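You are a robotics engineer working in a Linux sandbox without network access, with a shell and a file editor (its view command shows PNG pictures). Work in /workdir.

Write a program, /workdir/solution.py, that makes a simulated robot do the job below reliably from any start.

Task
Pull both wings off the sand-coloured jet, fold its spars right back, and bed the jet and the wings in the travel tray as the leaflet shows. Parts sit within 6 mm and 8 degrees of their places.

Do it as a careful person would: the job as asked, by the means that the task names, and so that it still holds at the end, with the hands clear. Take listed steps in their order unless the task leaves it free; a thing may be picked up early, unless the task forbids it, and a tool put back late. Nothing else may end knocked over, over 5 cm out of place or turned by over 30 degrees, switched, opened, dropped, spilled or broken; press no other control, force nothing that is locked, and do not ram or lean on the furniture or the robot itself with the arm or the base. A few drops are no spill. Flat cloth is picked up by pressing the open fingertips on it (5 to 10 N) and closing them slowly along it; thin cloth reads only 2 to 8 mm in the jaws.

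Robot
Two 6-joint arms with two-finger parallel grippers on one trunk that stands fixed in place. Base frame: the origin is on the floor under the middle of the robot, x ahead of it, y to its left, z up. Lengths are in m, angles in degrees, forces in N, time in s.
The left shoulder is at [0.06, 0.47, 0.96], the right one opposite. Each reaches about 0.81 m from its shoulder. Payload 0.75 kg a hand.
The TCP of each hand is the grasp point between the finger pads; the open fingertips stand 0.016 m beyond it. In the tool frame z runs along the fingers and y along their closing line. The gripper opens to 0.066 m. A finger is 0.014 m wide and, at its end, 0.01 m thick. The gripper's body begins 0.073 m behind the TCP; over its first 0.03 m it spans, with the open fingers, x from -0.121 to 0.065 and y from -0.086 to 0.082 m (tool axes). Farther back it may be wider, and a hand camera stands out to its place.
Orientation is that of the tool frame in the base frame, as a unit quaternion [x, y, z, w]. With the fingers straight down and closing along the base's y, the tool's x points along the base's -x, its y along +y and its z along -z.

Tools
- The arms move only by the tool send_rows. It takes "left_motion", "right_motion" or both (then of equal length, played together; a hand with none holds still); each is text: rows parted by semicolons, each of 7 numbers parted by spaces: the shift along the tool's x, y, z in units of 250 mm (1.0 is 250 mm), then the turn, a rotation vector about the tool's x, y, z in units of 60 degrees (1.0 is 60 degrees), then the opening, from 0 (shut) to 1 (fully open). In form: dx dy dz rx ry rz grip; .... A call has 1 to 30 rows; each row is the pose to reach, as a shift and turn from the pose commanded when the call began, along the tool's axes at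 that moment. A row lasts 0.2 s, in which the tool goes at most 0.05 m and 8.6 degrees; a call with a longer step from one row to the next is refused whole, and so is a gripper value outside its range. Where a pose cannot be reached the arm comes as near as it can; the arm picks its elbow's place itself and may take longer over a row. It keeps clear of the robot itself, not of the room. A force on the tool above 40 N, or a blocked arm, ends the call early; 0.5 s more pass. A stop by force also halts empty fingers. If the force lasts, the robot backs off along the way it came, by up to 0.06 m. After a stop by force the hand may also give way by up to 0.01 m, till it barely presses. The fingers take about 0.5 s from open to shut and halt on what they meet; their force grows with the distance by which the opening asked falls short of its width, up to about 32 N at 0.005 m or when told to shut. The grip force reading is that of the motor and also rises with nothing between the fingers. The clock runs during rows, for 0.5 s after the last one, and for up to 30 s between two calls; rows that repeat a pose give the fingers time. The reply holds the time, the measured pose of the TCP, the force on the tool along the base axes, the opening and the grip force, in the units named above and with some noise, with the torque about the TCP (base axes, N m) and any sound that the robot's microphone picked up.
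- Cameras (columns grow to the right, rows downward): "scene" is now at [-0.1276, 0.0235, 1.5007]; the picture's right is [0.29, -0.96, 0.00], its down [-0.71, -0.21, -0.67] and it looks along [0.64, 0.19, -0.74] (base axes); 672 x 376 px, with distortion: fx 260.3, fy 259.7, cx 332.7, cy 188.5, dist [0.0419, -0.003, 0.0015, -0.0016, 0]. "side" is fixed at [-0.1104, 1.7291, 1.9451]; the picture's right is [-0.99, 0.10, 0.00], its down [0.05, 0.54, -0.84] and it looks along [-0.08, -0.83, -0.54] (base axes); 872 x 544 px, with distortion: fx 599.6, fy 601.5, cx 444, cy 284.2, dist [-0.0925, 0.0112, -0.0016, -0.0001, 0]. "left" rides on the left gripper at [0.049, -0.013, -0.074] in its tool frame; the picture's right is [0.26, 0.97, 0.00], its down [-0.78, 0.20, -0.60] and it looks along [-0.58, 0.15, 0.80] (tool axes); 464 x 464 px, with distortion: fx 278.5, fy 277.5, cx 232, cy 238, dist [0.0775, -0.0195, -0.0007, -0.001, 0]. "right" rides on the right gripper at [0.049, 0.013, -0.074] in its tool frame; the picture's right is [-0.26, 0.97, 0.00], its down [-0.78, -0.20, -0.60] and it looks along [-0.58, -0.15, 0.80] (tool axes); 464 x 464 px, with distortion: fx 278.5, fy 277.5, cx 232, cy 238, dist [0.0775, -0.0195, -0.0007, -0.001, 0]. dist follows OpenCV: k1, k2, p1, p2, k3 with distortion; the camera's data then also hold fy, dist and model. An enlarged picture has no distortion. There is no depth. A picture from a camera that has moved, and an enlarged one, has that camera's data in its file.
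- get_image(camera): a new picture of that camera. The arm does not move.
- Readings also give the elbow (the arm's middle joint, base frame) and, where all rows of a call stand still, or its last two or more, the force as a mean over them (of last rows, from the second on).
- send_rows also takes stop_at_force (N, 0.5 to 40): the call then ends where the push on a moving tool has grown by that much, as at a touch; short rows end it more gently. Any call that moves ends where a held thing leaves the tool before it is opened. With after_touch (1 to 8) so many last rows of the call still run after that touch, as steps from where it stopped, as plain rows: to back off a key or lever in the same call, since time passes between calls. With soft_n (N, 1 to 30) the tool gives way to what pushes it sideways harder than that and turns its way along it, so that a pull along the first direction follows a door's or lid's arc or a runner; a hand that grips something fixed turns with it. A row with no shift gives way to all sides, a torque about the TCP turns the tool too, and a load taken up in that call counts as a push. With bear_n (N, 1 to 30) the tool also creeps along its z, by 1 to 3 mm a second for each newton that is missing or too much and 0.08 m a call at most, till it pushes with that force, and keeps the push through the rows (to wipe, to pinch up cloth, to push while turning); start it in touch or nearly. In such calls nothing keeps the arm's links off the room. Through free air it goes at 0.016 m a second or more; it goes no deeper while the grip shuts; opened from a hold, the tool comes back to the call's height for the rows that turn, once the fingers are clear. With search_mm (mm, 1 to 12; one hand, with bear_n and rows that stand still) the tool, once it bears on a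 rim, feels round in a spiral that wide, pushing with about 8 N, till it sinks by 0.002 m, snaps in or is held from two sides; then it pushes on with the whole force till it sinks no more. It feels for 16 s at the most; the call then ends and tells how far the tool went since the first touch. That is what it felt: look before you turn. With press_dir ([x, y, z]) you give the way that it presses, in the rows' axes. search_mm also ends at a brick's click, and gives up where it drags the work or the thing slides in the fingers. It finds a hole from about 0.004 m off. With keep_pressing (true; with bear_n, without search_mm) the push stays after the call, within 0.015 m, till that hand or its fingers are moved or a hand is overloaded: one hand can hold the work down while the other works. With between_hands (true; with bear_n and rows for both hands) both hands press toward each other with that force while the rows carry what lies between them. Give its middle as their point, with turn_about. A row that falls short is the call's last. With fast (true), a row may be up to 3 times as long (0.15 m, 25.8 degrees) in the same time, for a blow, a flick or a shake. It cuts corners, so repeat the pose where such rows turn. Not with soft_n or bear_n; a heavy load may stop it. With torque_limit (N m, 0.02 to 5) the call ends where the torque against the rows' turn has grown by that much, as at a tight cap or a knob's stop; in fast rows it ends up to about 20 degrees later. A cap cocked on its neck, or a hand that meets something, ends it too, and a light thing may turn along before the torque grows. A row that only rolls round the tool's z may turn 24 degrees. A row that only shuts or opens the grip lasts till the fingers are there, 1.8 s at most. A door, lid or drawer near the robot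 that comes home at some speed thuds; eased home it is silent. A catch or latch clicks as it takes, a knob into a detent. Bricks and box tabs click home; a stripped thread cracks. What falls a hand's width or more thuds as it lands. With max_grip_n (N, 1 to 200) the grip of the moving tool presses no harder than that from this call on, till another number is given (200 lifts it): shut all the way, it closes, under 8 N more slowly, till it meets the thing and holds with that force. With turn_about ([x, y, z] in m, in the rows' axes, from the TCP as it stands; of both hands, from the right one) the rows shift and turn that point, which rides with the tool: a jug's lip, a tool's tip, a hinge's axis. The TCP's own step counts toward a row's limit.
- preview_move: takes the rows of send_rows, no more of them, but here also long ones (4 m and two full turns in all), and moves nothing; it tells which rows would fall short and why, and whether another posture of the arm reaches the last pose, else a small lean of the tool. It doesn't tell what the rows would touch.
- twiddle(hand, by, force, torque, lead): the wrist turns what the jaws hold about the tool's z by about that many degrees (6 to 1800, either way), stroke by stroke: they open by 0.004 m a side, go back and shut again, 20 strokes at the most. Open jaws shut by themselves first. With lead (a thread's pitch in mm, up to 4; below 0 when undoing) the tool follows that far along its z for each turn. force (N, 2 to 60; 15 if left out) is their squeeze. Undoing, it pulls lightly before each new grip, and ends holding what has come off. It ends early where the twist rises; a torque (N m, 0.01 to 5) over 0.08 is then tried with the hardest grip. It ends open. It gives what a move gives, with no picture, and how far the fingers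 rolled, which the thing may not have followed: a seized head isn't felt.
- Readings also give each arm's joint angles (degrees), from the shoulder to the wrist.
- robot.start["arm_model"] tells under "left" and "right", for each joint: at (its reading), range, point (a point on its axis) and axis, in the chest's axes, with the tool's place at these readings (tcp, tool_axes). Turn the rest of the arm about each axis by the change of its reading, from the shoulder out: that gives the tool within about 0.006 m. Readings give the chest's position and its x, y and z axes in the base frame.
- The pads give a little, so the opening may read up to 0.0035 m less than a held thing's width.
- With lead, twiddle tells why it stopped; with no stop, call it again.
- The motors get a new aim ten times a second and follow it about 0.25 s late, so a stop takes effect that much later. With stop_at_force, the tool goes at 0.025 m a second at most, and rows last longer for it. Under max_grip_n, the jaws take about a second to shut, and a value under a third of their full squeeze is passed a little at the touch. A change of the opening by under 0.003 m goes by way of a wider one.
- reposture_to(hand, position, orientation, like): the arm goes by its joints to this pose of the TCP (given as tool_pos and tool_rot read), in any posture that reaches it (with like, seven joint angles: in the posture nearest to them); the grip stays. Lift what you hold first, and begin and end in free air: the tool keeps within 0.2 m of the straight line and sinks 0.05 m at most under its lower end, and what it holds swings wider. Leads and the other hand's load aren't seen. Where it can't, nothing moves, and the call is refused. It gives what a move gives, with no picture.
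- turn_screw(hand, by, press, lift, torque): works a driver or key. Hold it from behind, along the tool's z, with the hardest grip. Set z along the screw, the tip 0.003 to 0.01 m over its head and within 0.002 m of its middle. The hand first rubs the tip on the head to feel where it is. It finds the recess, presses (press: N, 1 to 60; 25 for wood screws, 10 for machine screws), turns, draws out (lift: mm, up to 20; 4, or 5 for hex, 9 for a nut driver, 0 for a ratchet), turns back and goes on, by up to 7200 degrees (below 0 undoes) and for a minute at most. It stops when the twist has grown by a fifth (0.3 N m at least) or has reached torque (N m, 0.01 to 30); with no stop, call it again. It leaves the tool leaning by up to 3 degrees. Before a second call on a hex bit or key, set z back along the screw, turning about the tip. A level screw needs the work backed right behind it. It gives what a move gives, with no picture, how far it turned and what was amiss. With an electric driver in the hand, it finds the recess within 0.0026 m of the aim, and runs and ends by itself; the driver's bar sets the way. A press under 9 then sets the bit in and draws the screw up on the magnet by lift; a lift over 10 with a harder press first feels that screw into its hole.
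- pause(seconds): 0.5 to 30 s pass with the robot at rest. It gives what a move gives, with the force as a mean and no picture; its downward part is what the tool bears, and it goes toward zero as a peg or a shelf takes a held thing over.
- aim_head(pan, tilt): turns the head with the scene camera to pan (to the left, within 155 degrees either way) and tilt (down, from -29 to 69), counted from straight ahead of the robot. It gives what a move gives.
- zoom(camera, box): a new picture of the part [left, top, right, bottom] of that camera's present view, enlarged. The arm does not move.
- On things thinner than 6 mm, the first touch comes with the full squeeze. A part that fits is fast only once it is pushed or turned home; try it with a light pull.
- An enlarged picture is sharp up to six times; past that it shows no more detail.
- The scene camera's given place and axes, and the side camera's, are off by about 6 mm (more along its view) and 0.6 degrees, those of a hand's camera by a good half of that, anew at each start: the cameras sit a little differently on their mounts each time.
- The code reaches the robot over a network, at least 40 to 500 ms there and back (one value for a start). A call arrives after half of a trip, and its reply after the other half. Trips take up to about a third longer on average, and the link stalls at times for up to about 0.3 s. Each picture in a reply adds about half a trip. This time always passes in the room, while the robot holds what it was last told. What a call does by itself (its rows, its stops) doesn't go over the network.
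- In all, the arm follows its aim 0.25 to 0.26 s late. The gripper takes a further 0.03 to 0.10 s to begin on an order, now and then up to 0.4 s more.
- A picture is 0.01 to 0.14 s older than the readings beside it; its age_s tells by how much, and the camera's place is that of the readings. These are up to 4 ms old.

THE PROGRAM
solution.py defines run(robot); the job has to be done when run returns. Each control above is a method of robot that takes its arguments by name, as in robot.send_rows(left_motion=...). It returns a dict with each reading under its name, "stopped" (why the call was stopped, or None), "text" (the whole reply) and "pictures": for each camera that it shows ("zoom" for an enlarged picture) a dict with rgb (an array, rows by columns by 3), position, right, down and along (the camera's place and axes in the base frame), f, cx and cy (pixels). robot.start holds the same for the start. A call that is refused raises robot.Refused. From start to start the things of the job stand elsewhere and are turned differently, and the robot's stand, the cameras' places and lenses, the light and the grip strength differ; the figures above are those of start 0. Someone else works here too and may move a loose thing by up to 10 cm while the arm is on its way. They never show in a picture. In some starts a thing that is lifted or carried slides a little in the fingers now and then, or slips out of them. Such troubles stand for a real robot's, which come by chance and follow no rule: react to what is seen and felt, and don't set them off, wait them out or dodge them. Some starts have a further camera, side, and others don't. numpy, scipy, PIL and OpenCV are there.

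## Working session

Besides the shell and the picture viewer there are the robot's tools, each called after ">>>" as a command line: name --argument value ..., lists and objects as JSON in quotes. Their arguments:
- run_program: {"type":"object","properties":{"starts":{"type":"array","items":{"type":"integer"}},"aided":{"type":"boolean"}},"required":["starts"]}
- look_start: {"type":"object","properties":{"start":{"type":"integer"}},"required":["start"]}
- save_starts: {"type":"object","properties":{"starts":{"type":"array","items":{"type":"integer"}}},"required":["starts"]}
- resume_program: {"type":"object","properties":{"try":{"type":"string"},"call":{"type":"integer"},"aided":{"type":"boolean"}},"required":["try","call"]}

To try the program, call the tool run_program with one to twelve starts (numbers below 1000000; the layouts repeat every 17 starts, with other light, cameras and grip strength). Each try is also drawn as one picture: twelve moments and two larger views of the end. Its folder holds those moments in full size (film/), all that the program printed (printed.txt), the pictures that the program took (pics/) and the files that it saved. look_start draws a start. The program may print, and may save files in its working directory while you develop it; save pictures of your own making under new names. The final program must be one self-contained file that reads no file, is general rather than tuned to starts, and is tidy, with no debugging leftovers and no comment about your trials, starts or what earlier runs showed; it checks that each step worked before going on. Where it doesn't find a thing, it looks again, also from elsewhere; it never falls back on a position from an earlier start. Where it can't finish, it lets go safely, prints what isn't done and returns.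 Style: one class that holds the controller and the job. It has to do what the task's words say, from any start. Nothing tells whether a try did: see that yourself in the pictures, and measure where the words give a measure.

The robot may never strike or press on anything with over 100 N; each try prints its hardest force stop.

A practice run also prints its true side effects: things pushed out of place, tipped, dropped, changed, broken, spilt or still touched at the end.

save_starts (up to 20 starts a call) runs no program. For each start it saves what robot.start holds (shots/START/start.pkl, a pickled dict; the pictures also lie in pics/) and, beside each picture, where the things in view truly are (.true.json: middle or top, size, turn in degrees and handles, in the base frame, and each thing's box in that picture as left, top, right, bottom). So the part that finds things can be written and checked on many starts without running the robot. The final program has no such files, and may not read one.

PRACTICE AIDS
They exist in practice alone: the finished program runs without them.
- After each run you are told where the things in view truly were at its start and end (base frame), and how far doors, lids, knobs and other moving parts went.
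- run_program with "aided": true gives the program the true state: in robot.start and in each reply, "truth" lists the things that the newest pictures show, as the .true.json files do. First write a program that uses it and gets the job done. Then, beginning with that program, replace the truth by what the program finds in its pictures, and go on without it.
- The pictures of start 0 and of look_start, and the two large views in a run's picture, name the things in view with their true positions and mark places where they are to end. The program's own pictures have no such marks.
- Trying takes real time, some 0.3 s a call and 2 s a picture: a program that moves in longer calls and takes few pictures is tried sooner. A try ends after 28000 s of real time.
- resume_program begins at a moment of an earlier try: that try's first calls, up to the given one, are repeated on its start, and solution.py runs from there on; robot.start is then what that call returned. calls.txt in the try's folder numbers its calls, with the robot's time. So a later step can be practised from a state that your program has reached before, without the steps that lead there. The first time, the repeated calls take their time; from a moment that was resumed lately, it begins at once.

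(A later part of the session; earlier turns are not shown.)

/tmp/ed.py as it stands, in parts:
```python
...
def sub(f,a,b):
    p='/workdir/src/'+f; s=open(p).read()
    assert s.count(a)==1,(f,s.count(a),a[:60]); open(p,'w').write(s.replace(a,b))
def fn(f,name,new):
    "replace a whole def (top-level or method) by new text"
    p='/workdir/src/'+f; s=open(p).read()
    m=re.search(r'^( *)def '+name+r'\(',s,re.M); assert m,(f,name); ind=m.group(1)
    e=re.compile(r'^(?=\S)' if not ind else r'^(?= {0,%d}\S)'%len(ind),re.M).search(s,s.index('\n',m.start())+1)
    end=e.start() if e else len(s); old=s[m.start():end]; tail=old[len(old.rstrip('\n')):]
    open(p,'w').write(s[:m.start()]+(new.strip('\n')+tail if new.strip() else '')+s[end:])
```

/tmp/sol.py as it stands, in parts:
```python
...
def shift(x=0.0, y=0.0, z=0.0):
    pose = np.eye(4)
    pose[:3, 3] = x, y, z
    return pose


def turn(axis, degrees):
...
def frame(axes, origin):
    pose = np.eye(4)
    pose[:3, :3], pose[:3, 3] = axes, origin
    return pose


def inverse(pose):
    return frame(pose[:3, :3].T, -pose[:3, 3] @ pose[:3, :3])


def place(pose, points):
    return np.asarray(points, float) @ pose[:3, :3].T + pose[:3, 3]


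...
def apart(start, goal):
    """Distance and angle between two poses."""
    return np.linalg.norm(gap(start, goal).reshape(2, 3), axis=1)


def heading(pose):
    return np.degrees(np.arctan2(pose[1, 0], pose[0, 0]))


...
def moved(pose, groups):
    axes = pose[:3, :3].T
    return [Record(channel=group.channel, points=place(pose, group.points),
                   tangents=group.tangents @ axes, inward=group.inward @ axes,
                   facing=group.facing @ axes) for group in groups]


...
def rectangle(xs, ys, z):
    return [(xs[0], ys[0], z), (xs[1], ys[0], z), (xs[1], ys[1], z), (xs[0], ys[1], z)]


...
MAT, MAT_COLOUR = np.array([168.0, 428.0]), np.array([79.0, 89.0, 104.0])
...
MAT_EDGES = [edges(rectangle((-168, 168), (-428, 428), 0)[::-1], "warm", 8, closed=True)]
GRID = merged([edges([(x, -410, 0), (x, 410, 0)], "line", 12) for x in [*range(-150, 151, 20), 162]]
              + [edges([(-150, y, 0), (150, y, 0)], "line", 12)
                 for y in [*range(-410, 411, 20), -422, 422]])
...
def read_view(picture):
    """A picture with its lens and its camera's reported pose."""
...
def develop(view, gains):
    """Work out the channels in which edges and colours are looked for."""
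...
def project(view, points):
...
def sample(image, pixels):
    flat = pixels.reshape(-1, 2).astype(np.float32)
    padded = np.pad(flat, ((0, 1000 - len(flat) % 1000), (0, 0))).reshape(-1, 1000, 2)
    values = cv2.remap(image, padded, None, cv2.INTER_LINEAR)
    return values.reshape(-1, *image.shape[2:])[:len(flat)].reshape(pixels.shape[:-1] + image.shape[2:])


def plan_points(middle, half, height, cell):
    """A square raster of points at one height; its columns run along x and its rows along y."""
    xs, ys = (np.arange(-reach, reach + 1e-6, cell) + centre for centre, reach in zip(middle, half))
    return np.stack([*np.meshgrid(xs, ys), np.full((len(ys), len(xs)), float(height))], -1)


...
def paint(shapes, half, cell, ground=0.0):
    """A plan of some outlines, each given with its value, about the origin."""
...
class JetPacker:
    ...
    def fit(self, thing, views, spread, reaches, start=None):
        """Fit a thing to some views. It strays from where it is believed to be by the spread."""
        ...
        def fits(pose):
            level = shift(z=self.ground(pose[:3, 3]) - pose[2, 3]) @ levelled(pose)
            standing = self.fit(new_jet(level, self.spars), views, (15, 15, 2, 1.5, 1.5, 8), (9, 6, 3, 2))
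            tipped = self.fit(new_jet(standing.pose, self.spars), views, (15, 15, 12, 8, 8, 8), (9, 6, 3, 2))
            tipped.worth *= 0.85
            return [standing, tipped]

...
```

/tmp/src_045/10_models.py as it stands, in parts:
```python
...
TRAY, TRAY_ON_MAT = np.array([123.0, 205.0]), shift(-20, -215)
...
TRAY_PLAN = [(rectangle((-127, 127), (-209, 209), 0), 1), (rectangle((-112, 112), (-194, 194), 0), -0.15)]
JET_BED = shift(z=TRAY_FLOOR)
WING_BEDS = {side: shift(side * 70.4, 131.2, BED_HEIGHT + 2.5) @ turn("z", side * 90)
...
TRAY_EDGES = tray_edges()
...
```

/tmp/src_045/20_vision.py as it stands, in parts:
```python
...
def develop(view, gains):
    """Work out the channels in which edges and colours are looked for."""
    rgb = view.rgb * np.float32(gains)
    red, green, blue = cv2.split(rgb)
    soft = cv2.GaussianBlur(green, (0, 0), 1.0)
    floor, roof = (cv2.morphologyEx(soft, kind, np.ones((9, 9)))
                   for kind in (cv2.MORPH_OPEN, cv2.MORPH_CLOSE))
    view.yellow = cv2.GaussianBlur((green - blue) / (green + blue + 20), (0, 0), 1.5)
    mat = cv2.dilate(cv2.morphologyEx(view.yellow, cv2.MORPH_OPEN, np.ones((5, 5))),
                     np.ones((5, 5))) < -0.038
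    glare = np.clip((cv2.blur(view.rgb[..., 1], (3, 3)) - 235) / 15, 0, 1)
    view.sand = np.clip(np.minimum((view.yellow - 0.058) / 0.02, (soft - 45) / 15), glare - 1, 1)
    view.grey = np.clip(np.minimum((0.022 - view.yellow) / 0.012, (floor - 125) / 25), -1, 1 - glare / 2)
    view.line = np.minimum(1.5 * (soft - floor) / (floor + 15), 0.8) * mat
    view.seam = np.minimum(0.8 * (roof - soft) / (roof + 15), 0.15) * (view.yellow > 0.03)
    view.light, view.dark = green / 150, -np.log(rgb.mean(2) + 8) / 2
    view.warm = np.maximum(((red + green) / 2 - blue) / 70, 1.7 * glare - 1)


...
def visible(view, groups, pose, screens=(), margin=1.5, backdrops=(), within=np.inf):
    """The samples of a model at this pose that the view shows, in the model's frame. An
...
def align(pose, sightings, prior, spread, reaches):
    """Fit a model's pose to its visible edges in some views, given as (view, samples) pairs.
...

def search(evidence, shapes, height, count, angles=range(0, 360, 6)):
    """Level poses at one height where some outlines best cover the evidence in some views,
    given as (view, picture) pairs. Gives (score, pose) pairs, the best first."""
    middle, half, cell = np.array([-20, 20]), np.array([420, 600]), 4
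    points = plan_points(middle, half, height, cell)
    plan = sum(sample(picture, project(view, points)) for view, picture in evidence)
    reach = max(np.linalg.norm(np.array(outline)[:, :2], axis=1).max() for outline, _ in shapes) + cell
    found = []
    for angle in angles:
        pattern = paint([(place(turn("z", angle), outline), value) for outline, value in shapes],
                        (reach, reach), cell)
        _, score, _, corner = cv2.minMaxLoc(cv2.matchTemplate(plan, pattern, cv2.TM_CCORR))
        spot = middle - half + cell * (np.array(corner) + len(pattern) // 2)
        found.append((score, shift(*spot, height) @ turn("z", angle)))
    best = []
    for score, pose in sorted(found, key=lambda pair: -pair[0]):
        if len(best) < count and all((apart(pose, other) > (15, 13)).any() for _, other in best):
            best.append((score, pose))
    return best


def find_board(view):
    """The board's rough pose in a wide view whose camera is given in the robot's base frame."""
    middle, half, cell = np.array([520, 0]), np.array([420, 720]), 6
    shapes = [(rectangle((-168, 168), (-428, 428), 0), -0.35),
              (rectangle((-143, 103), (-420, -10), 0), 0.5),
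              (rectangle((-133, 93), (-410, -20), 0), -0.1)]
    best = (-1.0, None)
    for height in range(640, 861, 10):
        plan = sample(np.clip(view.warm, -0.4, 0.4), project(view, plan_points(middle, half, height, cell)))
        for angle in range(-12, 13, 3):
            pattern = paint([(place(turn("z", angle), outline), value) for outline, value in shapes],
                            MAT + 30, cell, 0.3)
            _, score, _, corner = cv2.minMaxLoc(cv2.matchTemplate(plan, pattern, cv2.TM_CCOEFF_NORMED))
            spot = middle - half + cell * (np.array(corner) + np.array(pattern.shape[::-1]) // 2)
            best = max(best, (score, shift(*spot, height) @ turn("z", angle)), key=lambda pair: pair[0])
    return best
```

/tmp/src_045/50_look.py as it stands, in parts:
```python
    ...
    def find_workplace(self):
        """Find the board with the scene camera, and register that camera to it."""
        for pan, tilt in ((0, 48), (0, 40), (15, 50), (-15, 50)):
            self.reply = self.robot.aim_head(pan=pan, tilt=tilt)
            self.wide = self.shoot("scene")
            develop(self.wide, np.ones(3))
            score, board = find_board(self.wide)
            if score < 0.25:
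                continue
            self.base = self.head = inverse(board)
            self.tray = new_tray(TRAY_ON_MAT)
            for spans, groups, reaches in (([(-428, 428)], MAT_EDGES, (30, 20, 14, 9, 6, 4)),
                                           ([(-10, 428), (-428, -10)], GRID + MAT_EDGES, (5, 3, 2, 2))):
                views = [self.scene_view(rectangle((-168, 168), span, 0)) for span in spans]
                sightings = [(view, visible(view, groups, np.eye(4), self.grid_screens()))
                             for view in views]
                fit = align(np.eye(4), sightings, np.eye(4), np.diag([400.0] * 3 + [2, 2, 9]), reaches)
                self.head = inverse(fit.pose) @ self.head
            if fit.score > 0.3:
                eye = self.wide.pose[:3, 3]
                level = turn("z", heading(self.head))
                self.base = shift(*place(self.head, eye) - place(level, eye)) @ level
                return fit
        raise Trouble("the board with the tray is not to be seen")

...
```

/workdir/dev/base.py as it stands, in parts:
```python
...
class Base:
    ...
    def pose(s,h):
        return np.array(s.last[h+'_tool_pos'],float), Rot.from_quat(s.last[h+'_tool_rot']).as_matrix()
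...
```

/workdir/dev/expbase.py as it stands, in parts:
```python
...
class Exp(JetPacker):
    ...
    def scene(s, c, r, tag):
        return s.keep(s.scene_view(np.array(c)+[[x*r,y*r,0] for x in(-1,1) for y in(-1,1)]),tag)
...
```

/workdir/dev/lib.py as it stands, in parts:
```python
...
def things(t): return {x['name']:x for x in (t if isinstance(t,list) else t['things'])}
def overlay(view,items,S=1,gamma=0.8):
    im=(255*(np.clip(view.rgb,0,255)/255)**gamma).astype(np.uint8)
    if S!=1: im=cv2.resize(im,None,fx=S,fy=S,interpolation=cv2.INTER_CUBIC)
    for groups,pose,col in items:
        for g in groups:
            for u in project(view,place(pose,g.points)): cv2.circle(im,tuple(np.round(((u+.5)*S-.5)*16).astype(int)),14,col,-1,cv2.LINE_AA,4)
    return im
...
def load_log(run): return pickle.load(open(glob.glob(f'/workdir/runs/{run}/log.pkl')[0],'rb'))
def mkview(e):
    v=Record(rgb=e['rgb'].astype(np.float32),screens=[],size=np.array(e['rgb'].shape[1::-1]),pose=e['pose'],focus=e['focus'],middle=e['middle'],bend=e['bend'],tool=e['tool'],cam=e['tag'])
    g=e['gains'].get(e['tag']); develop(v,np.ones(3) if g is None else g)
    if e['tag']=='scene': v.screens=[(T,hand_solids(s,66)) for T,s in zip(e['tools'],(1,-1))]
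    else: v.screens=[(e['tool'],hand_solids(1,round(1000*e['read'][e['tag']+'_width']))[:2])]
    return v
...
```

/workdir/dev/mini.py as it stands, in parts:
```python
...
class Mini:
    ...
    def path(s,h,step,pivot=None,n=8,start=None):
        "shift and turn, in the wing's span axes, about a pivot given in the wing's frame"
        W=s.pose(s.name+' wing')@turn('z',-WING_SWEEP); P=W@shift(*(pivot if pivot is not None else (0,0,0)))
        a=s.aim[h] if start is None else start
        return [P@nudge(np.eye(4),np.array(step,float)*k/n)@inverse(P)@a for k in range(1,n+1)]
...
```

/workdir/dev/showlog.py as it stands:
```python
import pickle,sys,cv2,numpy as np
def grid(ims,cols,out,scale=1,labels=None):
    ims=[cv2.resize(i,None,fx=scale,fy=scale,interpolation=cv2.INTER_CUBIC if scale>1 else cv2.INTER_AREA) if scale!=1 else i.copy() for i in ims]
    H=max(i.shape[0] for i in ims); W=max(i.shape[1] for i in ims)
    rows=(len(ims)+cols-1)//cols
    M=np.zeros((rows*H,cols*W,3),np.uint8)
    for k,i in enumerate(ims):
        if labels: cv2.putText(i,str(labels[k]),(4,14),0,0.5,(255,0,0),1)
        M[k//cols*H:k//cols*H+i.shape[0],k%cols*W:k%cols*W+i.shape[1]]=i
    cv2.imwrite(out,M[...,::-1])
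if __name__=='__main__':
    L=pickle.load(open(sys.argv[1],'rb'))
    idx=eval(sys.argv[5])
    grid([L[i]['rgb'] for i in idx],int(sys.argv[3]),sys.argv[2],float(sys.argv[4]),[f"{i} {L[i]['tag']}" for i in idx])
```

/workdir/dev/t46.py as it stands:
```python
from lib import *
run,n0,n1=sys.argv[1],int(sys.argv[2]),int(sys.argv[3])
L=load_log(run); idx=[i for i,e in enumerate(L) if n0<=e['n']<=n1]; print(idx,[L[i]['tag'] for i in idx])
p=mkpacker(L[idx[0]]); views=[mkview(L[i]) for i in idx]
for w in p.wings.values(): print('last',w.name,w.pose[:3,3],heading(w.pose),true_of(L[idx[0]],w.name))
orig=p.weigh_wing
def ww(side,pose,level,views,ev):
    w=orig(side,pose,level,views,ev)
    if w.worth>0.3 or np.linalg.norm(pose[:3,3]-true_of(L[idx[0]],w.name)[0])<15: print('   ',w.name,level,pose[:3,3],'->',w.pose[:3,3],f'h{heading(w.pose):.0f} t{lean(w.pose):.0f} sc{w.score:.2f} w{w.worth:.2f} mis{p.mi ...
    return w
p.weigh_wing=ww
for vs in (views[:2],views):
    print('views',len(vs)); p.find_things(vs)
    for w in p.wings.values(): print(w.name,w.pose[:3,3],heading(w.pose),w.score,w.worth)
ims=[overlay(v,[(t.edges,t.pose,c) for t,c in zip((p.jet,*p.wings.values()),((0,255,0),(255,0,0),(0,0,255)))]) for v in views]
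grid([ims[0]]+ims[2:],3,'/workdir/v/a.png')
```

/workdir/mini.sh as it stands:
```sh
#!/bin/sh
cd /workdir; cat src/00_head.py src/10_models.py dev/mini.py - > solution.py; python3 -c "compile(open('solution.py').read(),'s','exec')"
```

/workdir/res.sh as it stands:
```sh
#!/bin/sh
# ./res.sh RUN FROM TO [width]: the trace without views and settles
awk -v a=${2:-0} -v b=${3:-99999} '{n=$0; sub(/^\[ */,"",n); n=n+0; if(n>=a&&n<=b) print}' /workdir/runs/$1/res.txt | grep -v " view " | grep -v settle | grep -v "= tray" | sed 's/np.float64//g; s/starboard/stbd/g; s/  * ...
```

```bash
cd /workdir; head -30 runs/045_start24/res.txt | cut -c1-170; head -16 runs/045_start24/calls.txt; ls runs/045_start24/pics | head
```

```text
[  2     0s] START_UP
[ 26    16s]   !! Trouble the board with the tray is not to be seen
[ 26    16s] RECOVER
[ 26    16s] START_UP
[ 47    29s]   CALIBRATE right .
[ 51    44s]     view 23 right ok 0.95 n356 [14.7 -4.1  1.1 -0.1 -0.  -0. ]
[ 55    62s]     view 24 right ok 0.88 n293 [ 4.8  3.1  2.3  0.2 -0.1  0.1]
[ 58    74s]     view 25 right ok 0.88 n282 [-0.7 -1.1 -0.3 -0.1 -0.2 -0.1]
[ 60    79s]   CALIBRATE left .
[ 64    87s]     view 26 left ok 0.83 n208 [ 1.7 -7.9  5.6 -0.1 -0.1  0.1]
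[ 68   107s]     view 27 left ok 0.75 n208 [-0.3  3.9  0.2 -0.  -0.2 -0.1]
[ 71   118s]     view 28 left ok 0.76 n160 [-2.4  0.5 -0.7  0.3  0.3  0.2]
[ 71   118s] SURVEY .
[ 75   123s]     = tray [ -20.1 -214.8   -0. ] h-0.0 t0.0 | err [-0.1  0.2  0.5] dh-0.0 tt0
[ 75   123s]     = jet [  6.5 254.8  -0.1] h-14.2 t0.1 | err [-0.6  0.8 -0.1] dh-0.2 tt0
[ 75   123s]     = port wing [-137.   189.     2.8] h4.9 t0.1 | err [-0.   1.  -0.2] dh-0.1 tt0 level1 sc0.91 w8.43
[ 75   123s]     = starboard wing [129.4 164.1   2.8] h-65.8 t179.9 | err [ 1.4  2.1 -0.2] dh-179.8 tt180 level1 sc0.76 w4.63
[ 75   123s]     = spars {-1: np.float64(-0.5), 1: np.float64(1.0)} [0.0, 1.6] ['the port spar is not folded', 'the starboard spar is not folded', 'the jet is not in its 
[ 75   123s] FOLD -1
[ 77   132s]   view 31 left ok 0.81 n397 [ 0.5  0.7 -0.1  0.3 -0.2  0.2]
[ 77   132s]   follow 0.97 n161 step[-0.3  0.2 -0.1  0.   0.2  0. ] jet [  6.1 255.   -0.2] h-14.2 t0.1 | err [-0.8  0.9 -0.2] dh-0.2 tt0
[ 78   134s]   jaws 0.0 -> 0.2 gf 19.0 tool [-98.6 259.3 125.2] F[ 1.4 -0.5 -1.2]
[ 79   136s]   settle [-101.3  260.1   74. ] x1 miss [ 0.2 -0.4 -0.1  0.   0.1 -0.2] F[ 1.1 -0.1 -0.6]
[ 80   139s]   settle [-101.3  260.1   56. ] x1 miss [-0.7  0.2  0.6  0.1  0.1  0.2] F[-1.6  0.5  0.6]
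[ 82   147s] SURVEY .
[ 86   154s]     = tray [ -20.1 -214.9   -0. ] h-0.0 t0.0 | err [-0.1  0.1  0.5] dh-0.0 tt0
[ 86   154s]     = jet [  6.7 253.7  -0.4] h-11.3 t0.2 | err [-0.5  0.7 -0.4] dh-0.3 tt0
[ 86   154s]     = port wing [-136.8  189.     2.5] h5.0 t0.1 | err [ 0.2  1.  -0.5] dh0.0 tt0 level1 sc0.93 w3.17
[ 86   154s]     = starboard wing [129.7 164.6   2.5] h-66.0 t180.0 | err [ 1.7  2.6 -0.5] dh-180.0 tt180 level1 sc0.75 w2.07
[ 86   154s]     = spars {-1: np.float64(48.5), 1: np.float64(0.5)} [48.0, 1.6] ['the starboard spar is not folded', 'the jet is not in its bed', 'the port wing is not in
1 0.1 s get_image
2 0.2 s get_image
3 1.0 s send_rows
4 2.7 s reposture_to
5 3.7 s send_rows
6 5.9 s reposture_to
7 7.1 s aim_head
8 7.2 s get_image
9 8.6 s zoom
10 8.8 s zoom
11 8.9 s zoom
12 10.2 s aim_head
13 10.3 s get_image
14 11.6 s zoom
15 11.7 s zoom
16 11.8 s zoom
000_left.json
000_left.png
000_right.json
000_right.png
000_scene.json
000_scene.png
000_side.json
000_side.png
001_left.json
001_left.png
```

```bash
cd /workdir; pkill -f t52.py; python3 - <<'E'
import sys; sys.path.insert(0,'dev')
from ed import *
sub('20_vision.py','(0.022 - view.yellow) / 0.012','(0.008 - view.yellow) / 0.012')
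E
cd dev; (OMP_NUM_THREADS=1 python3 t52.py 045_start34 045_start24 043_start12 045_start39 045_start19 045_start18 045_start32 043_start7 045_start27 045_start30 045_start23 045_start28 045_start25 045_start43 > /tmp/r1.txt 2>&1 &)
cat > t53.py <<'E'
from lib import *
L=load_log('045_start24'); ims=[]
for i in (0,1,2,3,4,5):
    e=L[i]; v=mkview(e); B=np.array(e['truth']['travel board']['centre'])*1e3+[0,0,3]
    print(i,e['n'],v.pose[:3,3],v.pose[:3,2],B,e['gains'])
    ims.append(overlay(v,[(MAT_EDGES,np.eye(4),(0,255,0)),(GRID,np.eye(4),(255,0,0))]))
grid(ims,3,'/workdir/v/a.png')
E
python3 t53.py
```

```text
0 9 [-644.2  263.9  750.6] [ 0.67 -0.   -0.74] [505.   0. 750.] {'scene': array([1.04, 0.99, 0.94])}
1 10 [-636.32  279.27  751.37] [ 0.67 -0.01 -0.74] [505.   0. 750.] {'scene': array([1.04, 0.99, 0.94])}
2 11 [-636.32  279.27  751.37] [ 0.67 -0.01 -0.74] [505.   0. 750.] {'scene': array([1.04, 0.99, 0.94])}
3 14 [-631.4  263.9  752.6] [ 0.77 -0.   -0.64] [505.   0. 750.] {'scene': array([1.04, 0.99, 0.94])}
4 15 [-632.3   273.74  752.8 ] [ 0.77 -0.01 -0.64] [505.   0. 750.] {'scene': array([1.04, 0.99, 0.94])}
5 16 [-632.3   273.74  752.8 ] [ 0.77 -0.01 -0.64] [505.   0. 750.] {'scene': array([1.04, 0.99, 0.94])}
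```

View /workdir/v/a.png

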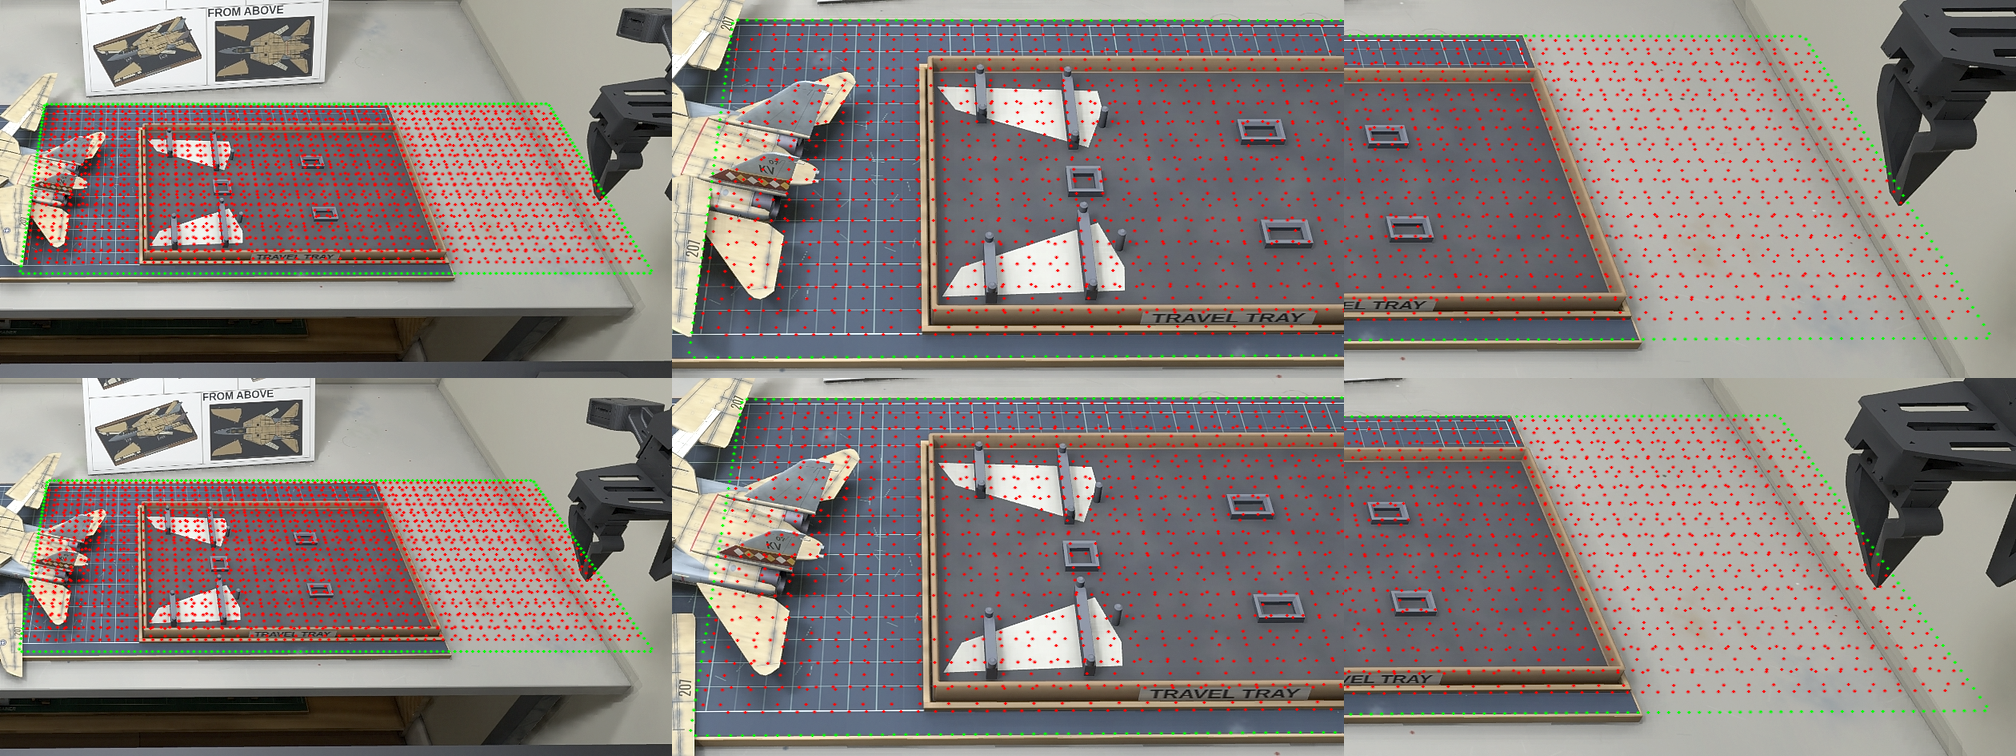

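```bash
cd /workdir/dev; ls ../runs/045_start24/pics | sed -n 9,30p | tr '\n' ' '; cat ../runs/045_start24/pics/000_scene.json; cat > t54.py <<'E'
from lib import *
from PIL import Image
import re,os
S=[]
for s in range(34):
    st=pickle.load(open(f'/workdir/shots/{s}/start.pkl','rb')); S.append((f's{s}',s,st['pictures']['scene']))
seen=set()
for d in sorted(glob.glob('/workdir/runs/0*_start*'))[::-1]:
    s=int(d.split('start')[1])
    for f in sorted(glob.glob(d+'/pics/0[0-3]*_scene.json'))[1:]:
        j=json.load(open(f)); key=(s,tuple(np.round(j['along'],1)))
        if key in seen: continue
        seen.add(key); j['rgb']=np.array(Image.open(f[:-4]+'png').convert('RGB')); S.append((os.path.basename(d)+'/'+os.path.basename(f)[:3],s,j))
B={}
for s in range(17):
    t=json.load(open(glob.glob(f'/workdir/shots/{s}/pics/*scene.true.json')[0])); t=things(t); B[s]=np.array(t['travel board']['centre'])*1e3+[0,0,3]
print(len(S),B); pickle.dump((S,B),open('/tmp/wide.pkl','wb'))
E
python3 t54.py | cut -c1-900
```

```text
001_left.json 001_left.png 002_right.json 002_right.png 009_scene.json 009_scene.png 010_zoom.json 010_zoom.png 011_zoom.json 011_zoom.png 012_zoom.json 012_zoom.png 014_scene.json 014_scene.png 015_zoom.json 015_zoom.png 016_zoom.json 016_zoom.png 017_zoom.json 017_zoom.png 019_scene.json 019_scene.png {"position": [-0.128, 0.0223, 1.4995], "right": [0.2716, -0.9624, 0.0], "down": [-0.7235, -0.2041, -0.6595], "along": [0.6347, 0.1791, -0.7517], "f": 277.7, "cx": 332.7, "cy": 188.5, "fy": 277.1, "dist": [0.0419, -0.003, 0.0015, -0.0016, 0], "model": "radial", "age_s": 0.033}53 {0: array([505.,   0., 750.]), 1: array([455., -50., 750.]), 2: array([555.,   0., 750.]), 3: array([ 455., -100.,  750.]), 4: array([455., -50., 750.]), 5: array([505.,   0., 750.]),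 6: array([455., -50., 750.]), 7: array([505.,   0., 750.]), 8: array([455., -50., 750.]), 9: array([555., -50., 750.]), 10: array([505., -50., 750.]), 11: array([505., -50., 750.]), 12: array([455., -50., 750.]), 13: array([455., -50., 750.]), 14: array([505.,   0., 750.]), 15: array([ 505., -100.,  750.]), 16: array([505.,   0., 750.])}
```

```bash
cd /workdir/dev; cat > t55.py <<'E'
from lib import *
S,B=pickle.load(open('/tmp/wide.pkl','rb'))
middle, half, cell = np.array([520, 0]), np.array([420, 720]), 6
def maps(view,ev,shapes,ground):
    out=[]
    for height in (720,750,780):
        plan = sample(ev, project(view, plan_points(middle, half, height, cell)))
        for angle in (-6,0,6):
            pattern = paint([(place(turn("z", angle), outline), value) for outline, value in shapes], MAT + 30, cell, ground)
            m=cv2.matchTemplate(plan, pattern, cv2.TM_CCOEFF_NORMED)
            yy,xx=np.mgrid[:m.shape[0],:m.shape[1]]
            out.append((m,middle[0]-half[0]+cell*(xx+pattern.shape[1]//2),middle[1]-half[1]+cell*(yy+pattern.shape[0]//2)))
    return out
old=[(rectangle((-168, 168), (-428, 428), 0), -0.35),(rectangle((-143, 103), (-420, -10), 0), 0.5),(rectangle((-133, 93), (-410, -20), 0), -0.1)]
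def lum(v):
    g=np.log(v.rgb[...,1]+10); return np.clip(g-np.percentile(g,60),-0.6,0.2).astype(np.float32)
def wm(v): return np.clip(v.warm,-0.4,0.4)
def wm2(v):
    r,g,b=cv2.split(v.rgb); return np.clip(((r+g)/2-b)/((r+g)/2+b+20),-0.08,0.05)
J=(rectangle((-130, 130), (110, 380), 0))
V={'old':(wm,old,0.3),
   'warm+jet':(wm,old+[(J,0.1)],0.3),
   'ratio':(wm2,[(old[0][0],-1),(old[1][0],1),(old[2][0],-0.2),(J,0)],0.8),
   'lum':(lum,[(old[0][0],-1),(J,-0.3)],0.6),
   }
res={k:[] for k in V}
for name,s,pic in S:
    v=read_view(pic); develop(v,np.ones(3)); b=B[s%17]
    for k,(f,sh,gr) in V.items():
        M=maps(v,f(v),sh,gr); near=max(m[np.hypot(x-b[0],y-b[1])<35].max() for m,x,y in M); far=max(m[np.hypot(x-b[0],y-b[1])>70].max() for m,x,y in M)
        res[k].append((near-far,near,name))
for k,r in res.items(): print(k,[f'{a:.2f}/{n:.2f} {m}' for a,n,m in sorted(r)[:5]],np.median([a for a,*_ in r]).round(2))
print([n for n,*_ in S[34:]])
E
OMP_NUM_THREADS=1 python3 t55.py
```

```text
old ['-0.01/0.38 045_start24/009', '-0.01/0.39 045_start24/019', '-0.01/0.39 045_start24/024', '-0.01/0.39 045_start24/014', '-0.00/0.35 s24'] 0.11
warm+jet ['0.07/0.45 s27', '0.07/0.45 s10', '0.08/0.46 045_start27/009', '0.09/0.47 s33', '0.09/0.41 s16'] 0.17
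ratio ['0.06/0.43 s10', '0.08/0.57 s21', '0.08/0.46 s27', '0.10/0.47 s33', '0.10/0.51 s9'] 0.2
lum ['0.09/0.38 s28', '0.10/0.53 s4', '0.10/0.44 s9', '0.10/0.54 s33', '0.11/0.53 s11'] 0.16
['045_start43/009', '045_start39/009', '045_start34/009', '045_start32/009', '045_start30/009', '045_start28/009', '045_start27/009', '045_start25/009', '045_start24/009', '045_start24/014', '045_start24/019', '045_start24/024', '045_start23/009', '045_start19/009', '045_start18/009', '043_start7/009', '043_start17/009', '043_start15/009', '043_start12/009']
```

```bash
cd /workdir; python3 - <<'E'
import sys; sys.path.insert(0,'dev')
from ed import *
fn('20_vision.py','search','''
def search(evidence, shapes, height, count, angles=range(0, 360, 6)):
    """Level poses at one height where some outlines best cover the evidence in some views,
    given as (view, picture) pairs. Gives (score, pose) pairs, the best first."""
    middle, half, cell = np.array([-20, 20]), np.array([420, 600]), 4
    points = plan_points(middle, half, height, cell)
    plan = sum(sample(picture, project(view, points)) for view, picture in evidence)
    reach = max(np.linalg.norm(np.array(outline)[:, :2], axis=1).max() for outline, _ in shapes) + cell
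    found = []
    for angle in angles:
        pattern = paint(shapes, angle, (reach, reach), cell)
        _, score, _, corner = cv2.minMaxLoc(cv2.matchTemplate(plan, pattern, cv2.TM_CCORR))
        spot = middle - half + cell * (np.array(corner) + len(pattern) // 2)
        found.append((score, shift(*spot, height) @ turn("z", angle)))
    return distinct(found, count, (15, 13))


def distinct(found, count, spacing):
    """The best few of some (score, pose) pairs that lie a distance or an angle apart."""
    best = []
    for score, pose in sorted(found, key=lambda pair: -pair[0]):
        if len(best) < count and all((apart(pose, other) > spacing).any() for _, other in best):
            best.append((score, pose))
    return best
''')
fn('20_vision.py','paint','''
def paint(shapes, angle, half, cell, ground=0.0):
    """A plan of some outlines, each given with its value, turned by an angle about the origin."""
    plan = np.full((2 * int(half[1] / cell) + 1, 2 * int(half[0] / cell) + 1), ground, np.float32)
    for outline, value in shapes:
        corners = place(turn("z", angle), outline)[:, :2] / cell + np.array(plan.shape[::-1]) // 2
        cv2.fillPoly(plan, [np.round(corners * 16).astype(np.int32)], value, shift=4)
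    return plan
''')
fn('20_vision.py','find_board','''
def find_board(view):
    """Fit the board in a wide view whose camera is given in the robot's base frame. It is darker
    and bluer than the table; of the places where that holds, the one whose edges fit best wins."""
    middle, half, cell = np.array([520, 0]), np.array([420, 720]), 6
    evidence = np.clip(view.warm, -0.4, 0.4) - np.clip(view.dark - np.percentile(view.dark, 40), -0.1, 0.3)
    found = []
    for height in range(640, 861, 10):
        plan = sample(np.float32(evidence), project(view, plan_points(middle, half, height, cell)))
        for angle in range(-12, 13, 3):
            pattern = paint(BOARD_PLAN, angle, MAT + 30, cell, 0.3)
            scores = cv2.matchTemplate(plan, pattern, cv2.TM_CCOEFF_NORMED)
            for _ in range(2):
                _, score, _, corner = cv2.minMaxLoc(scores)
                cv2.circle(scores, corner, 15, 0, -1)
                spot = middle - half + cell * (np.array(corner) + np.array(pattern.shape[::-1]) // 2)
                found.append((score, shift(*spot, height) @ turn("z", angle)))
    marks = MAT_EDGES + moved(TRAY_ON_MAT, TRAY_EDGES)
    return max((align(pose, [(view, visible(view, marks, pose))], pose, np.diag([900.0] * 3 + [1, 1, 9]),
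                      (30, 20, 14, 9, 6)) for _, pose in distinct(found, 8, (45, 20))),
               key=lambda fit: fit.support.sum())
''')
sub('10_models.py','''JET_BED = shift''','''BOARD_PLAN = [(rectangle((-168, 168), (-428, 428), 0), -0.5), (rectangle((-130, 130), (110, 380), 0), 0),
              (rectangle((-143, 103), (-420, -10), 0), 0.3), (rectangle((-133, 93), (-410, -20), 0), -0.3)]
JET_BED = shift''')
sub('50_look.py','''            score, board = find_board(self.wide)
            if score < 0.25:
                continue
            self.base = self.head = inverse(board)
''','''            rough = find_board(self.wide)
            if rough.score < 0.15:
                continue
            self.base = self.head = inverse(rough.pose)
''')
E
cd dev; cat > t56.py <<'E'
from lib import *
import lib
S,B=pickle.load(open('/tmp/wide.pkl','rb'))
al=align; fits=[]
def spy(*a): f=al(*a); f.start=a[0]; fits.append(f); return f
lib.align=spy
rng=np.random.default_rng(0); out=[]
for name,s,pic in S:
    v=read_view(pic)
    if len(sys.argv)>1: v.rgb=np.clip(v.rgb*np.float32(rng.uniform(0.93,1.07,3)*rng.uniform(0.75,1.2)),0,255)
    develop(v,np.ones(3)); b=B[s%17]; fits.clear(); t=time.process_time(); f=find_board(v)
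    far=[g.support.sum() for g in fits if np.linalg.norm(g.pose[:3,3]-b)>60]
    out.append((f.support.sum()/max(far+[1]),f'{name} err {f.pose[:3,3]-b} h{heading(f.pose):.1f} sc{f.score:.2f} n{f.support.sum():.0f} far {max(far+[0]):.0f} rank {[g is f for g in fits].index(True)} {time.process_time()-t:.1f}s',np.linalg.norm(f.pose[:3,3]-b),f.score))
for o in sorted(out)[:6]: print(o[1])
print('--'); 
for o in sorted(out,key=lambda o:-o[2])[:3]: print(o[1])
print('min score',min(o[3] for o in out))
E
OMP_NUM_THREADS=1 python3 t56.py; OMP_NUM_THREADS=1 python3 t56.py cast
```

```text
s24 err [10.88  9.96 -2.28] h0.4 sc0.74 n472 far 245 rank 0 1.8s
043_start17/009 err [12.78 -4.35  6.4 ] h-0.0 sc0.83 n529 far 264 rank 3 2.1s
s17 err [11.71 -4.62  6.27] h0.0 sc0.76 n488 far 244 rank 3 2.4s
045_start27/009 err [  7.11  -5.82 -11.07] h-0.7 sc0.85 n541 far 270 rank 2 2.1s
s20 err [ 0.98 -4.89 -5.79] h-0.8 sc0.83 n531 far 262 rank 0 2.0s
045_start24/019 err [10.69  9.97 -2.06] h0.4 sc0.86 n550 far 268 rank 1 2.0s
--
043_start7/009 err [20.3  20.76 -0.51] h0.5 sc0.78 n561 far 238 rank 2 2.1s
s7 err [13.83 23.52 -4.8 ] h0.2 sc0.72 n461 far 191 rank 1 2.8s
s9 err [13.92 19.16 10.05] h-0.1 sc0.81 n520 far 207 rank 0 2.3s
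min score 0.6960767986949735
s24 err [ 6.13 11.59  3.75] h0.6 sc0.72 n459 far 237 rank 1 2.1s
045_start34/009 err [-0.37  5.96  0.87] h0.3 sc0.81 n515 far 264 rank 6 2.1s
043_start12/009 err [-0.94  9.65 -4.03] h0.4 sc0.85 n545 far 279 rank 2 2.2s
s16 err [-1.42  4.02 -3.9 ] h0.0 sc0.75 n480 far 245 rank 1 2.4s
s4 err [ 1.44  0.22 -5.52] h0.4 sc0.87 n553 far 282 rank 4 1.7s
043_start17/009 err [13.4  -4.52  5.34] h-0.1 sc0.80 n511 far 256 rank 6 2.1s
--
043_start7/009 err [21.48 20.32 -2.27] h0.4 sc0.76 n550 far 226 rank 2 2.2s
s7 err [13.87 23.57 -4.96] h0.2 sc0.72 n460 far 194 rank 2 2.3s
s9 err [14.13 19.07  9.7 ] h-0.1 sc0.81 n518 far 173 rank 0 2.5s
min score 0.6539786570870414
```

```bash
cd /workdir; sed -i 's/if rough.score < 0.15:/if rough.score < 0.3:/' src/50_look.py; cat /tmp/r1.txt; for s in 39 27 19 18 30; do echo == $s; grep -n -E "^\[ *[0-9]+ +[0-9]+s\] [A-Z_]+ |!!|STOPPED|HALT" runs/045_start$s/res.txt | grep -v SURVEY | cut -d: -f2- | cut -c1-130; done
```

```text
045_start34 74 port err [ 0.16 -0.17 -0.58] t0/0 sc0.70 w0.26 first -1 6
045_start34 134 port err [ 0.28  0.25 -0.17] t0/0 sc0.85 w1.08 first -1 6
045_start34 134 starboard err [-0.36  0.25  0.74] t5/5 sc0.63 w2.69 first 50 6
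045_start34 185 starboard err [ 4.66 -0.9  43.88] t9/19 sc0.39 w0.79 first 36 6
045_start34 215 starboard MISSING (array([ -9., 209.,   6.]), -42.0, 19) first 1 4
045_start34 236 starboard MISSING (array([ -8., 209.,   6.]), -43.0, 19) first 4 4
045_start34 291 port MISSING (array([-98., 161.,   3.]), -8.0, 0) first -1 8
045_start34 13 surveys
045_start24 8 surveys
043_start12 9 surveys
045_start39 37 starboard err [1.35 1.17 0.12] t7/7 sc0.88 w7.01 first 36 4
045_start39 12 surveys
045_start19 89 port MISSING (array([-110.,  161.,    3.]), -6.0, 0) first -1 6
045_start19 128 port MISSING (array([-110.,  161.,    3.]), -6.0, 0) first -1 6
045_start19 10 surveys
045_start18 13 surveys
== 39
[ 49   155s] FOLD -1
[ 69   237s] FOLD 1
[ 90   316s] FOLD 1
[112   397s] STOW jet
[147   505s] STOW jet
[199   647s] STOW port wing
[232   750s] STOW port wing
[243   784s]     !! Trouble the port wing is not where it should be
[265   877s] STOW port wing
[297   982s] STOW port wing
[341  1107s] STOW starboard wing
[369  1175s] STOW starboard wing
== 27
[ 41    92s] TAKE_OFF starboard wing
[ 51   113s]     !! Trouble the fingers missed the starboard wing
[ 65   151s] TAKE_OFF starboard wing
[ 97   213s] TAKE_OFF port wing
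[129   274s] FOLD -1
[144   321s] FOLD 1
[158   363s] STOW jet
[199   428s] STOW port wing
[205   436s]     !! Trouble the port wing is not where it should be
[219   472s] STOW port wing
[245   524s] STOW port wing
[288   588s] STOW starboard wing
[314   644s] STOW starboard wing
== 19
[ 38   110s] FOLD -1
[ 51   158s] FOLD 1
[ 64   207s] STOW jet
[109   349s] STOW jet
   STOPPED 125 send_rows stopped in row 7 (right hand): the held thing left the tool; the commanded pose is now the measured one
[125   400s]     HALT right ['stopped in row 7 (right hand): the held thing left the tool; the commanded pose is now the measured 
[125   400s]     !! Trouble the right arm halted: stopped in row 7 (right hand): the held thing left the tool; the commanded pose 
[149   484s] STOW jet
[212   621s] STOW port wing
[237   687s] STOW port wing
[272   765s] STOW starboard wing
[296   824s] STOW starboard wing
[356   955s]     HALT right ['right hand out of reach, approached as far as the arm can: row 1 (row 1: joint 2 at its end (1 is at
[356   955s]     !! Trouble the right arm halted: out of reach
   STOPPED 357 send_rows stopped in row 1 (right hand): the force on the tool changed by as much as was asked; the commanded pose 
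[357   956s]   HALT right ["stopped in row 1 (right hand): the force on the tool changed by as much as was asked; the commanded po
== 18
[ 48   138s] TAKE_OFF starboard wing
[ 48   138s]   !! NoWay no way was found to move the starboard wing
[ 48   138s] BRING_JET_NEARER starboard wing
[ 86   244s] FOLD -1
[ 97   276s] FOLD 1
[110   312s] STOW jet
[152   389s] STOW starboard wing
[174   434s] STOW starboard wing
[222   522s] STOW port wing
[253   609s] STOW port wing
[262   633s]     !! Trouble the port wing is not where it should be
[276   678s] STOW port wing
   STOPPED 289 send_rows stopped in row 15 (right hand): the held thing left the tool; the commanded pose is now the measured one
[289   716s]     HALT right ['stopped in row 15 (right hand): the held thing left the tool; the commanded pose is now the measured
[289   716s]     !! Trouble the right arm halted: stopped in row 15 (right hand): the held thing left the tool; the commanded pose
[304   766s] STOW port wing
[335   855s] DRAG port wing
[352   914s] STOW port wing
== 30
[ 47   115s] FOLD -1
[ 66   172s] FOLD 1
[ 88   244s] STOW jet
[121   315s] STOW jet
[169   396s] STOW starboard wing
[194   440s] STOW starboard wing
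[223   490s] STOW port wing
   STOPPED 231 send_rows stopped in row 1 (left hand): the force on the tool passed its limit at 40 N (the readings are from after
[231   511s]     HALT left ['stopped in row 1 (left hand): the force on the tool passed its limit at 40 N (the readings are from a
[251   550s] STOW port wing
```

```bash
cd /workdir/dev; OMP_NUM_THREADS=1 python3 t46.py 045_start34 216 227 | cut -c1-140 | tail -22; cd ..; ./res.sh 045_start30 223 234 190; ./res.sh 045_start19 345 362 220
```

```text
    starboard wing False [-12.14 223.37   2.44] -> [-12.5  221.99   3.24] h-53 t13 sc0.62 w0.57 mis6.4
    starboard wing False [  1.11 210.06   6.06] -> [ -5.39 209.62   2.9 ] h-45 t17 sc0.73 w0.99 mis2.6
    starboard wing False [ -8.89 220.06   6.06] -> [-10.02 212.73   5.77] h-48 t16 sc0.65 w0.79 mis0.1
    starboard wing False [ -8.89 210.06  16.06] -> [-14.06 207.3   12.98] h-44 t18 sc0.73 w0.99 mis0.4
    starboard wing False [ -8.89 210.06   6.06] -> [ -9.78 208.49   8.01] h-44 t18 sc0.73 w0.98 mis-0.3
    starboard wing False [ -8.89 210.06   6.06] -> [ -9.89 208.42   8.12] h-45 t18 sc0.73 w0.99 mis-0.4
    starboard wing False [ -8.89 210.06   6.06] -> [ -9.91 208.46   8.15] h-44 t18 sc0.73 w0.99 mis-0.4
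    starboard wing False [-18.89 210.06   6.06] -> [-21.84 206.76   4.12] h-48 t21 sc0.39 w-0.84 mis6.6
    starboard wing False [ -8.89 200.06   6.06] -> [-10.52 208.23   8.87] h-45 t18 sc0.73 w0.99 mis-0.1
    starboard wing False [ -8.89 210.06  -3.94] -> [-10.24 204.67  -6.24] h-47 t22 sc0.39 w-0.29 mis16.0
    starboard wing False [ -8.89 210.06   6.06] -> [ -9.07 208.64   7.13] h-45 t17 sc0.73 w0.99 mis0.0
    starboard wing False [ -8.89 210.06   6.06] -> [ -8.95 208.71   7.  ] h-45 t17 sc0.73 w0.99 mis-0.1
    starboard wing False [ -8.89 210.06   6.06] -> [ -9.04 208.64   7.12] h-45 t17 sc0.73 w0.99 mis-0.1
port wing [-97.9  161.     2.58] -8.253042259661 0.8749874629557812 1.916175734206681
starboard wing [ -9.04 208.64   7.12] -45.19571733125172 0.7330076090029471 0.9943140082432799
views 4
    port wing True [-97.9 161.    2.5] -> [-97.86 160.95   2.49] h-8 t0 sc0.85 w2.11 mis0.2
    port wing False [-97.9  161.     2.58] -> [-97.61 161.15   2.31] h-8 t2 sc0.86 w1.94 mis0.9
    starboard wing False [ -9.04 208.64   7.12] -> [-10.39 208.3    8.7 ] h-45 t18 sc0.73 w0.99 mis-0.2
    starboard wing False [ -9.04 208.64   7.12] -> [-10.39 208.3    8.7 ] h-45 t18 sc0.73 w0.99 mis-0.2
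port wing [-97.86 160.95   2.49] -8.143734960336806 0.8516195750970057 2.1077961025055116
starboard wing [-10.39 208.3    8.7 ] -44.50391492089506 0.7327680609017666 0.9879636642136262
[223 490s] = jet [-21. -215.4 6.9] h-0.3 t0.2 | err [-1.1 -1.5 0.9] dh-0.3 tt0
[223 490s] = stbd wing [53.2 -82.3 21.2] h90.3 t0.2 | err [1.2 -1.3 -0.8] dh0.3 tt0 level1 sc0.87 w3.45
[223 490s] = port wing [-109.9 169.8 2.6] h-0.2 t0.1 | err [0.1 0.8 -0.4] dh-0.2 tt0 level1 sc0.91 w2.71
[223 490s] = spars {-1: (48.0), 1: (48.0)} [47.6, 48.0] ['the port wing is not in its bed']
[223 490s] STOW port wing
[223 490s] plan port wing left (-1, -8, 0, -1) -> [-120. 80. 2.5] h-105 t0 1.0s
[223 490s] PICK left port wing (-1, -8, 0, -1)
[226 504s] follow 0.86 n129 step[-0.7 0.2 0.5 -0.1 -0.3 0.1] port wing [-110.6 170. 3.1] h-0.1 t0.4 | err [-0.6 1. 0.1] dh-0.1 tt0
[228 506s] follow 0.87 n132 step[0.1 0.1 -0.1 -0. -0.1 -0. ] port wing [-110.5 170.1 3. ] h-0.1 t0.6 | err [-0.5 1.1 0. ] dh-0.1 tt0
[231 511s] HALT left ['stopped in row 1 (left hand): the force on the tool passed its limit at 40 N (the readings are from after the stop); the commanded pose is now the measured one'] [-0.4
[232 513s] jaws 0.0 -> 45.0 gf 19.0 tool [-101.4 162.6 17.5] F[-1.2 2. 0.5]
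[232 513s] LIFT left 30
[234 515s] follow 0.86 n125 step[2. -4. 36.3 -1.8 -0.6 -0.4] port wing [-108.5 166. 39.3] h-0.5 t2.2 | err [-0.5 1. 0.3] dh0.5 tt2
[234 515s] SET_WING_DOWN left .
[346 935s] follow 0.78 n109 step[3.5 0.1 11.5 -1. -3.3 -0.1] stbd wing [50.6 -86.1 36.1] h90.5 t2.8 | err [-3.4 -4.1 0.1] dh0.5 tt3
[355 952s] follow 0.83 n113 step[-0. 0.2 2. 0.1 0.1 0. ] stbd wing [50.5 -85.9 38.1] h90.5 t2.6 | err [-3.5 -3.9 0.1] dh0.5 tt4
[356 955s] HALT right ['right hand out of reach, approached as far as the arm can: row 1 (row 1: joint 2 at its end (1 is at the shoulder); short by 0.008 m and 1.0 degrees)'] [-3.6 -1.2 2.7]
[356 955s] !! Trouble the right arm halted: out of reach
[356 955s] RECOVER
[357 956s] HALT right ["stopped in row 1 (right hand): the force on the tool changed by as much as was asked; the commanded pose now lies on the row's line, as far along as the tool got"] [1.6 1. 1.1]
[357 956s] RELEASE right
[358 958s] jaws 50.4 -> 50.2 gf 0.1 tool [55.1 -95.7 40.5] F[4.7 2.9 -0.8]
[360 963s] SURVEY .
```

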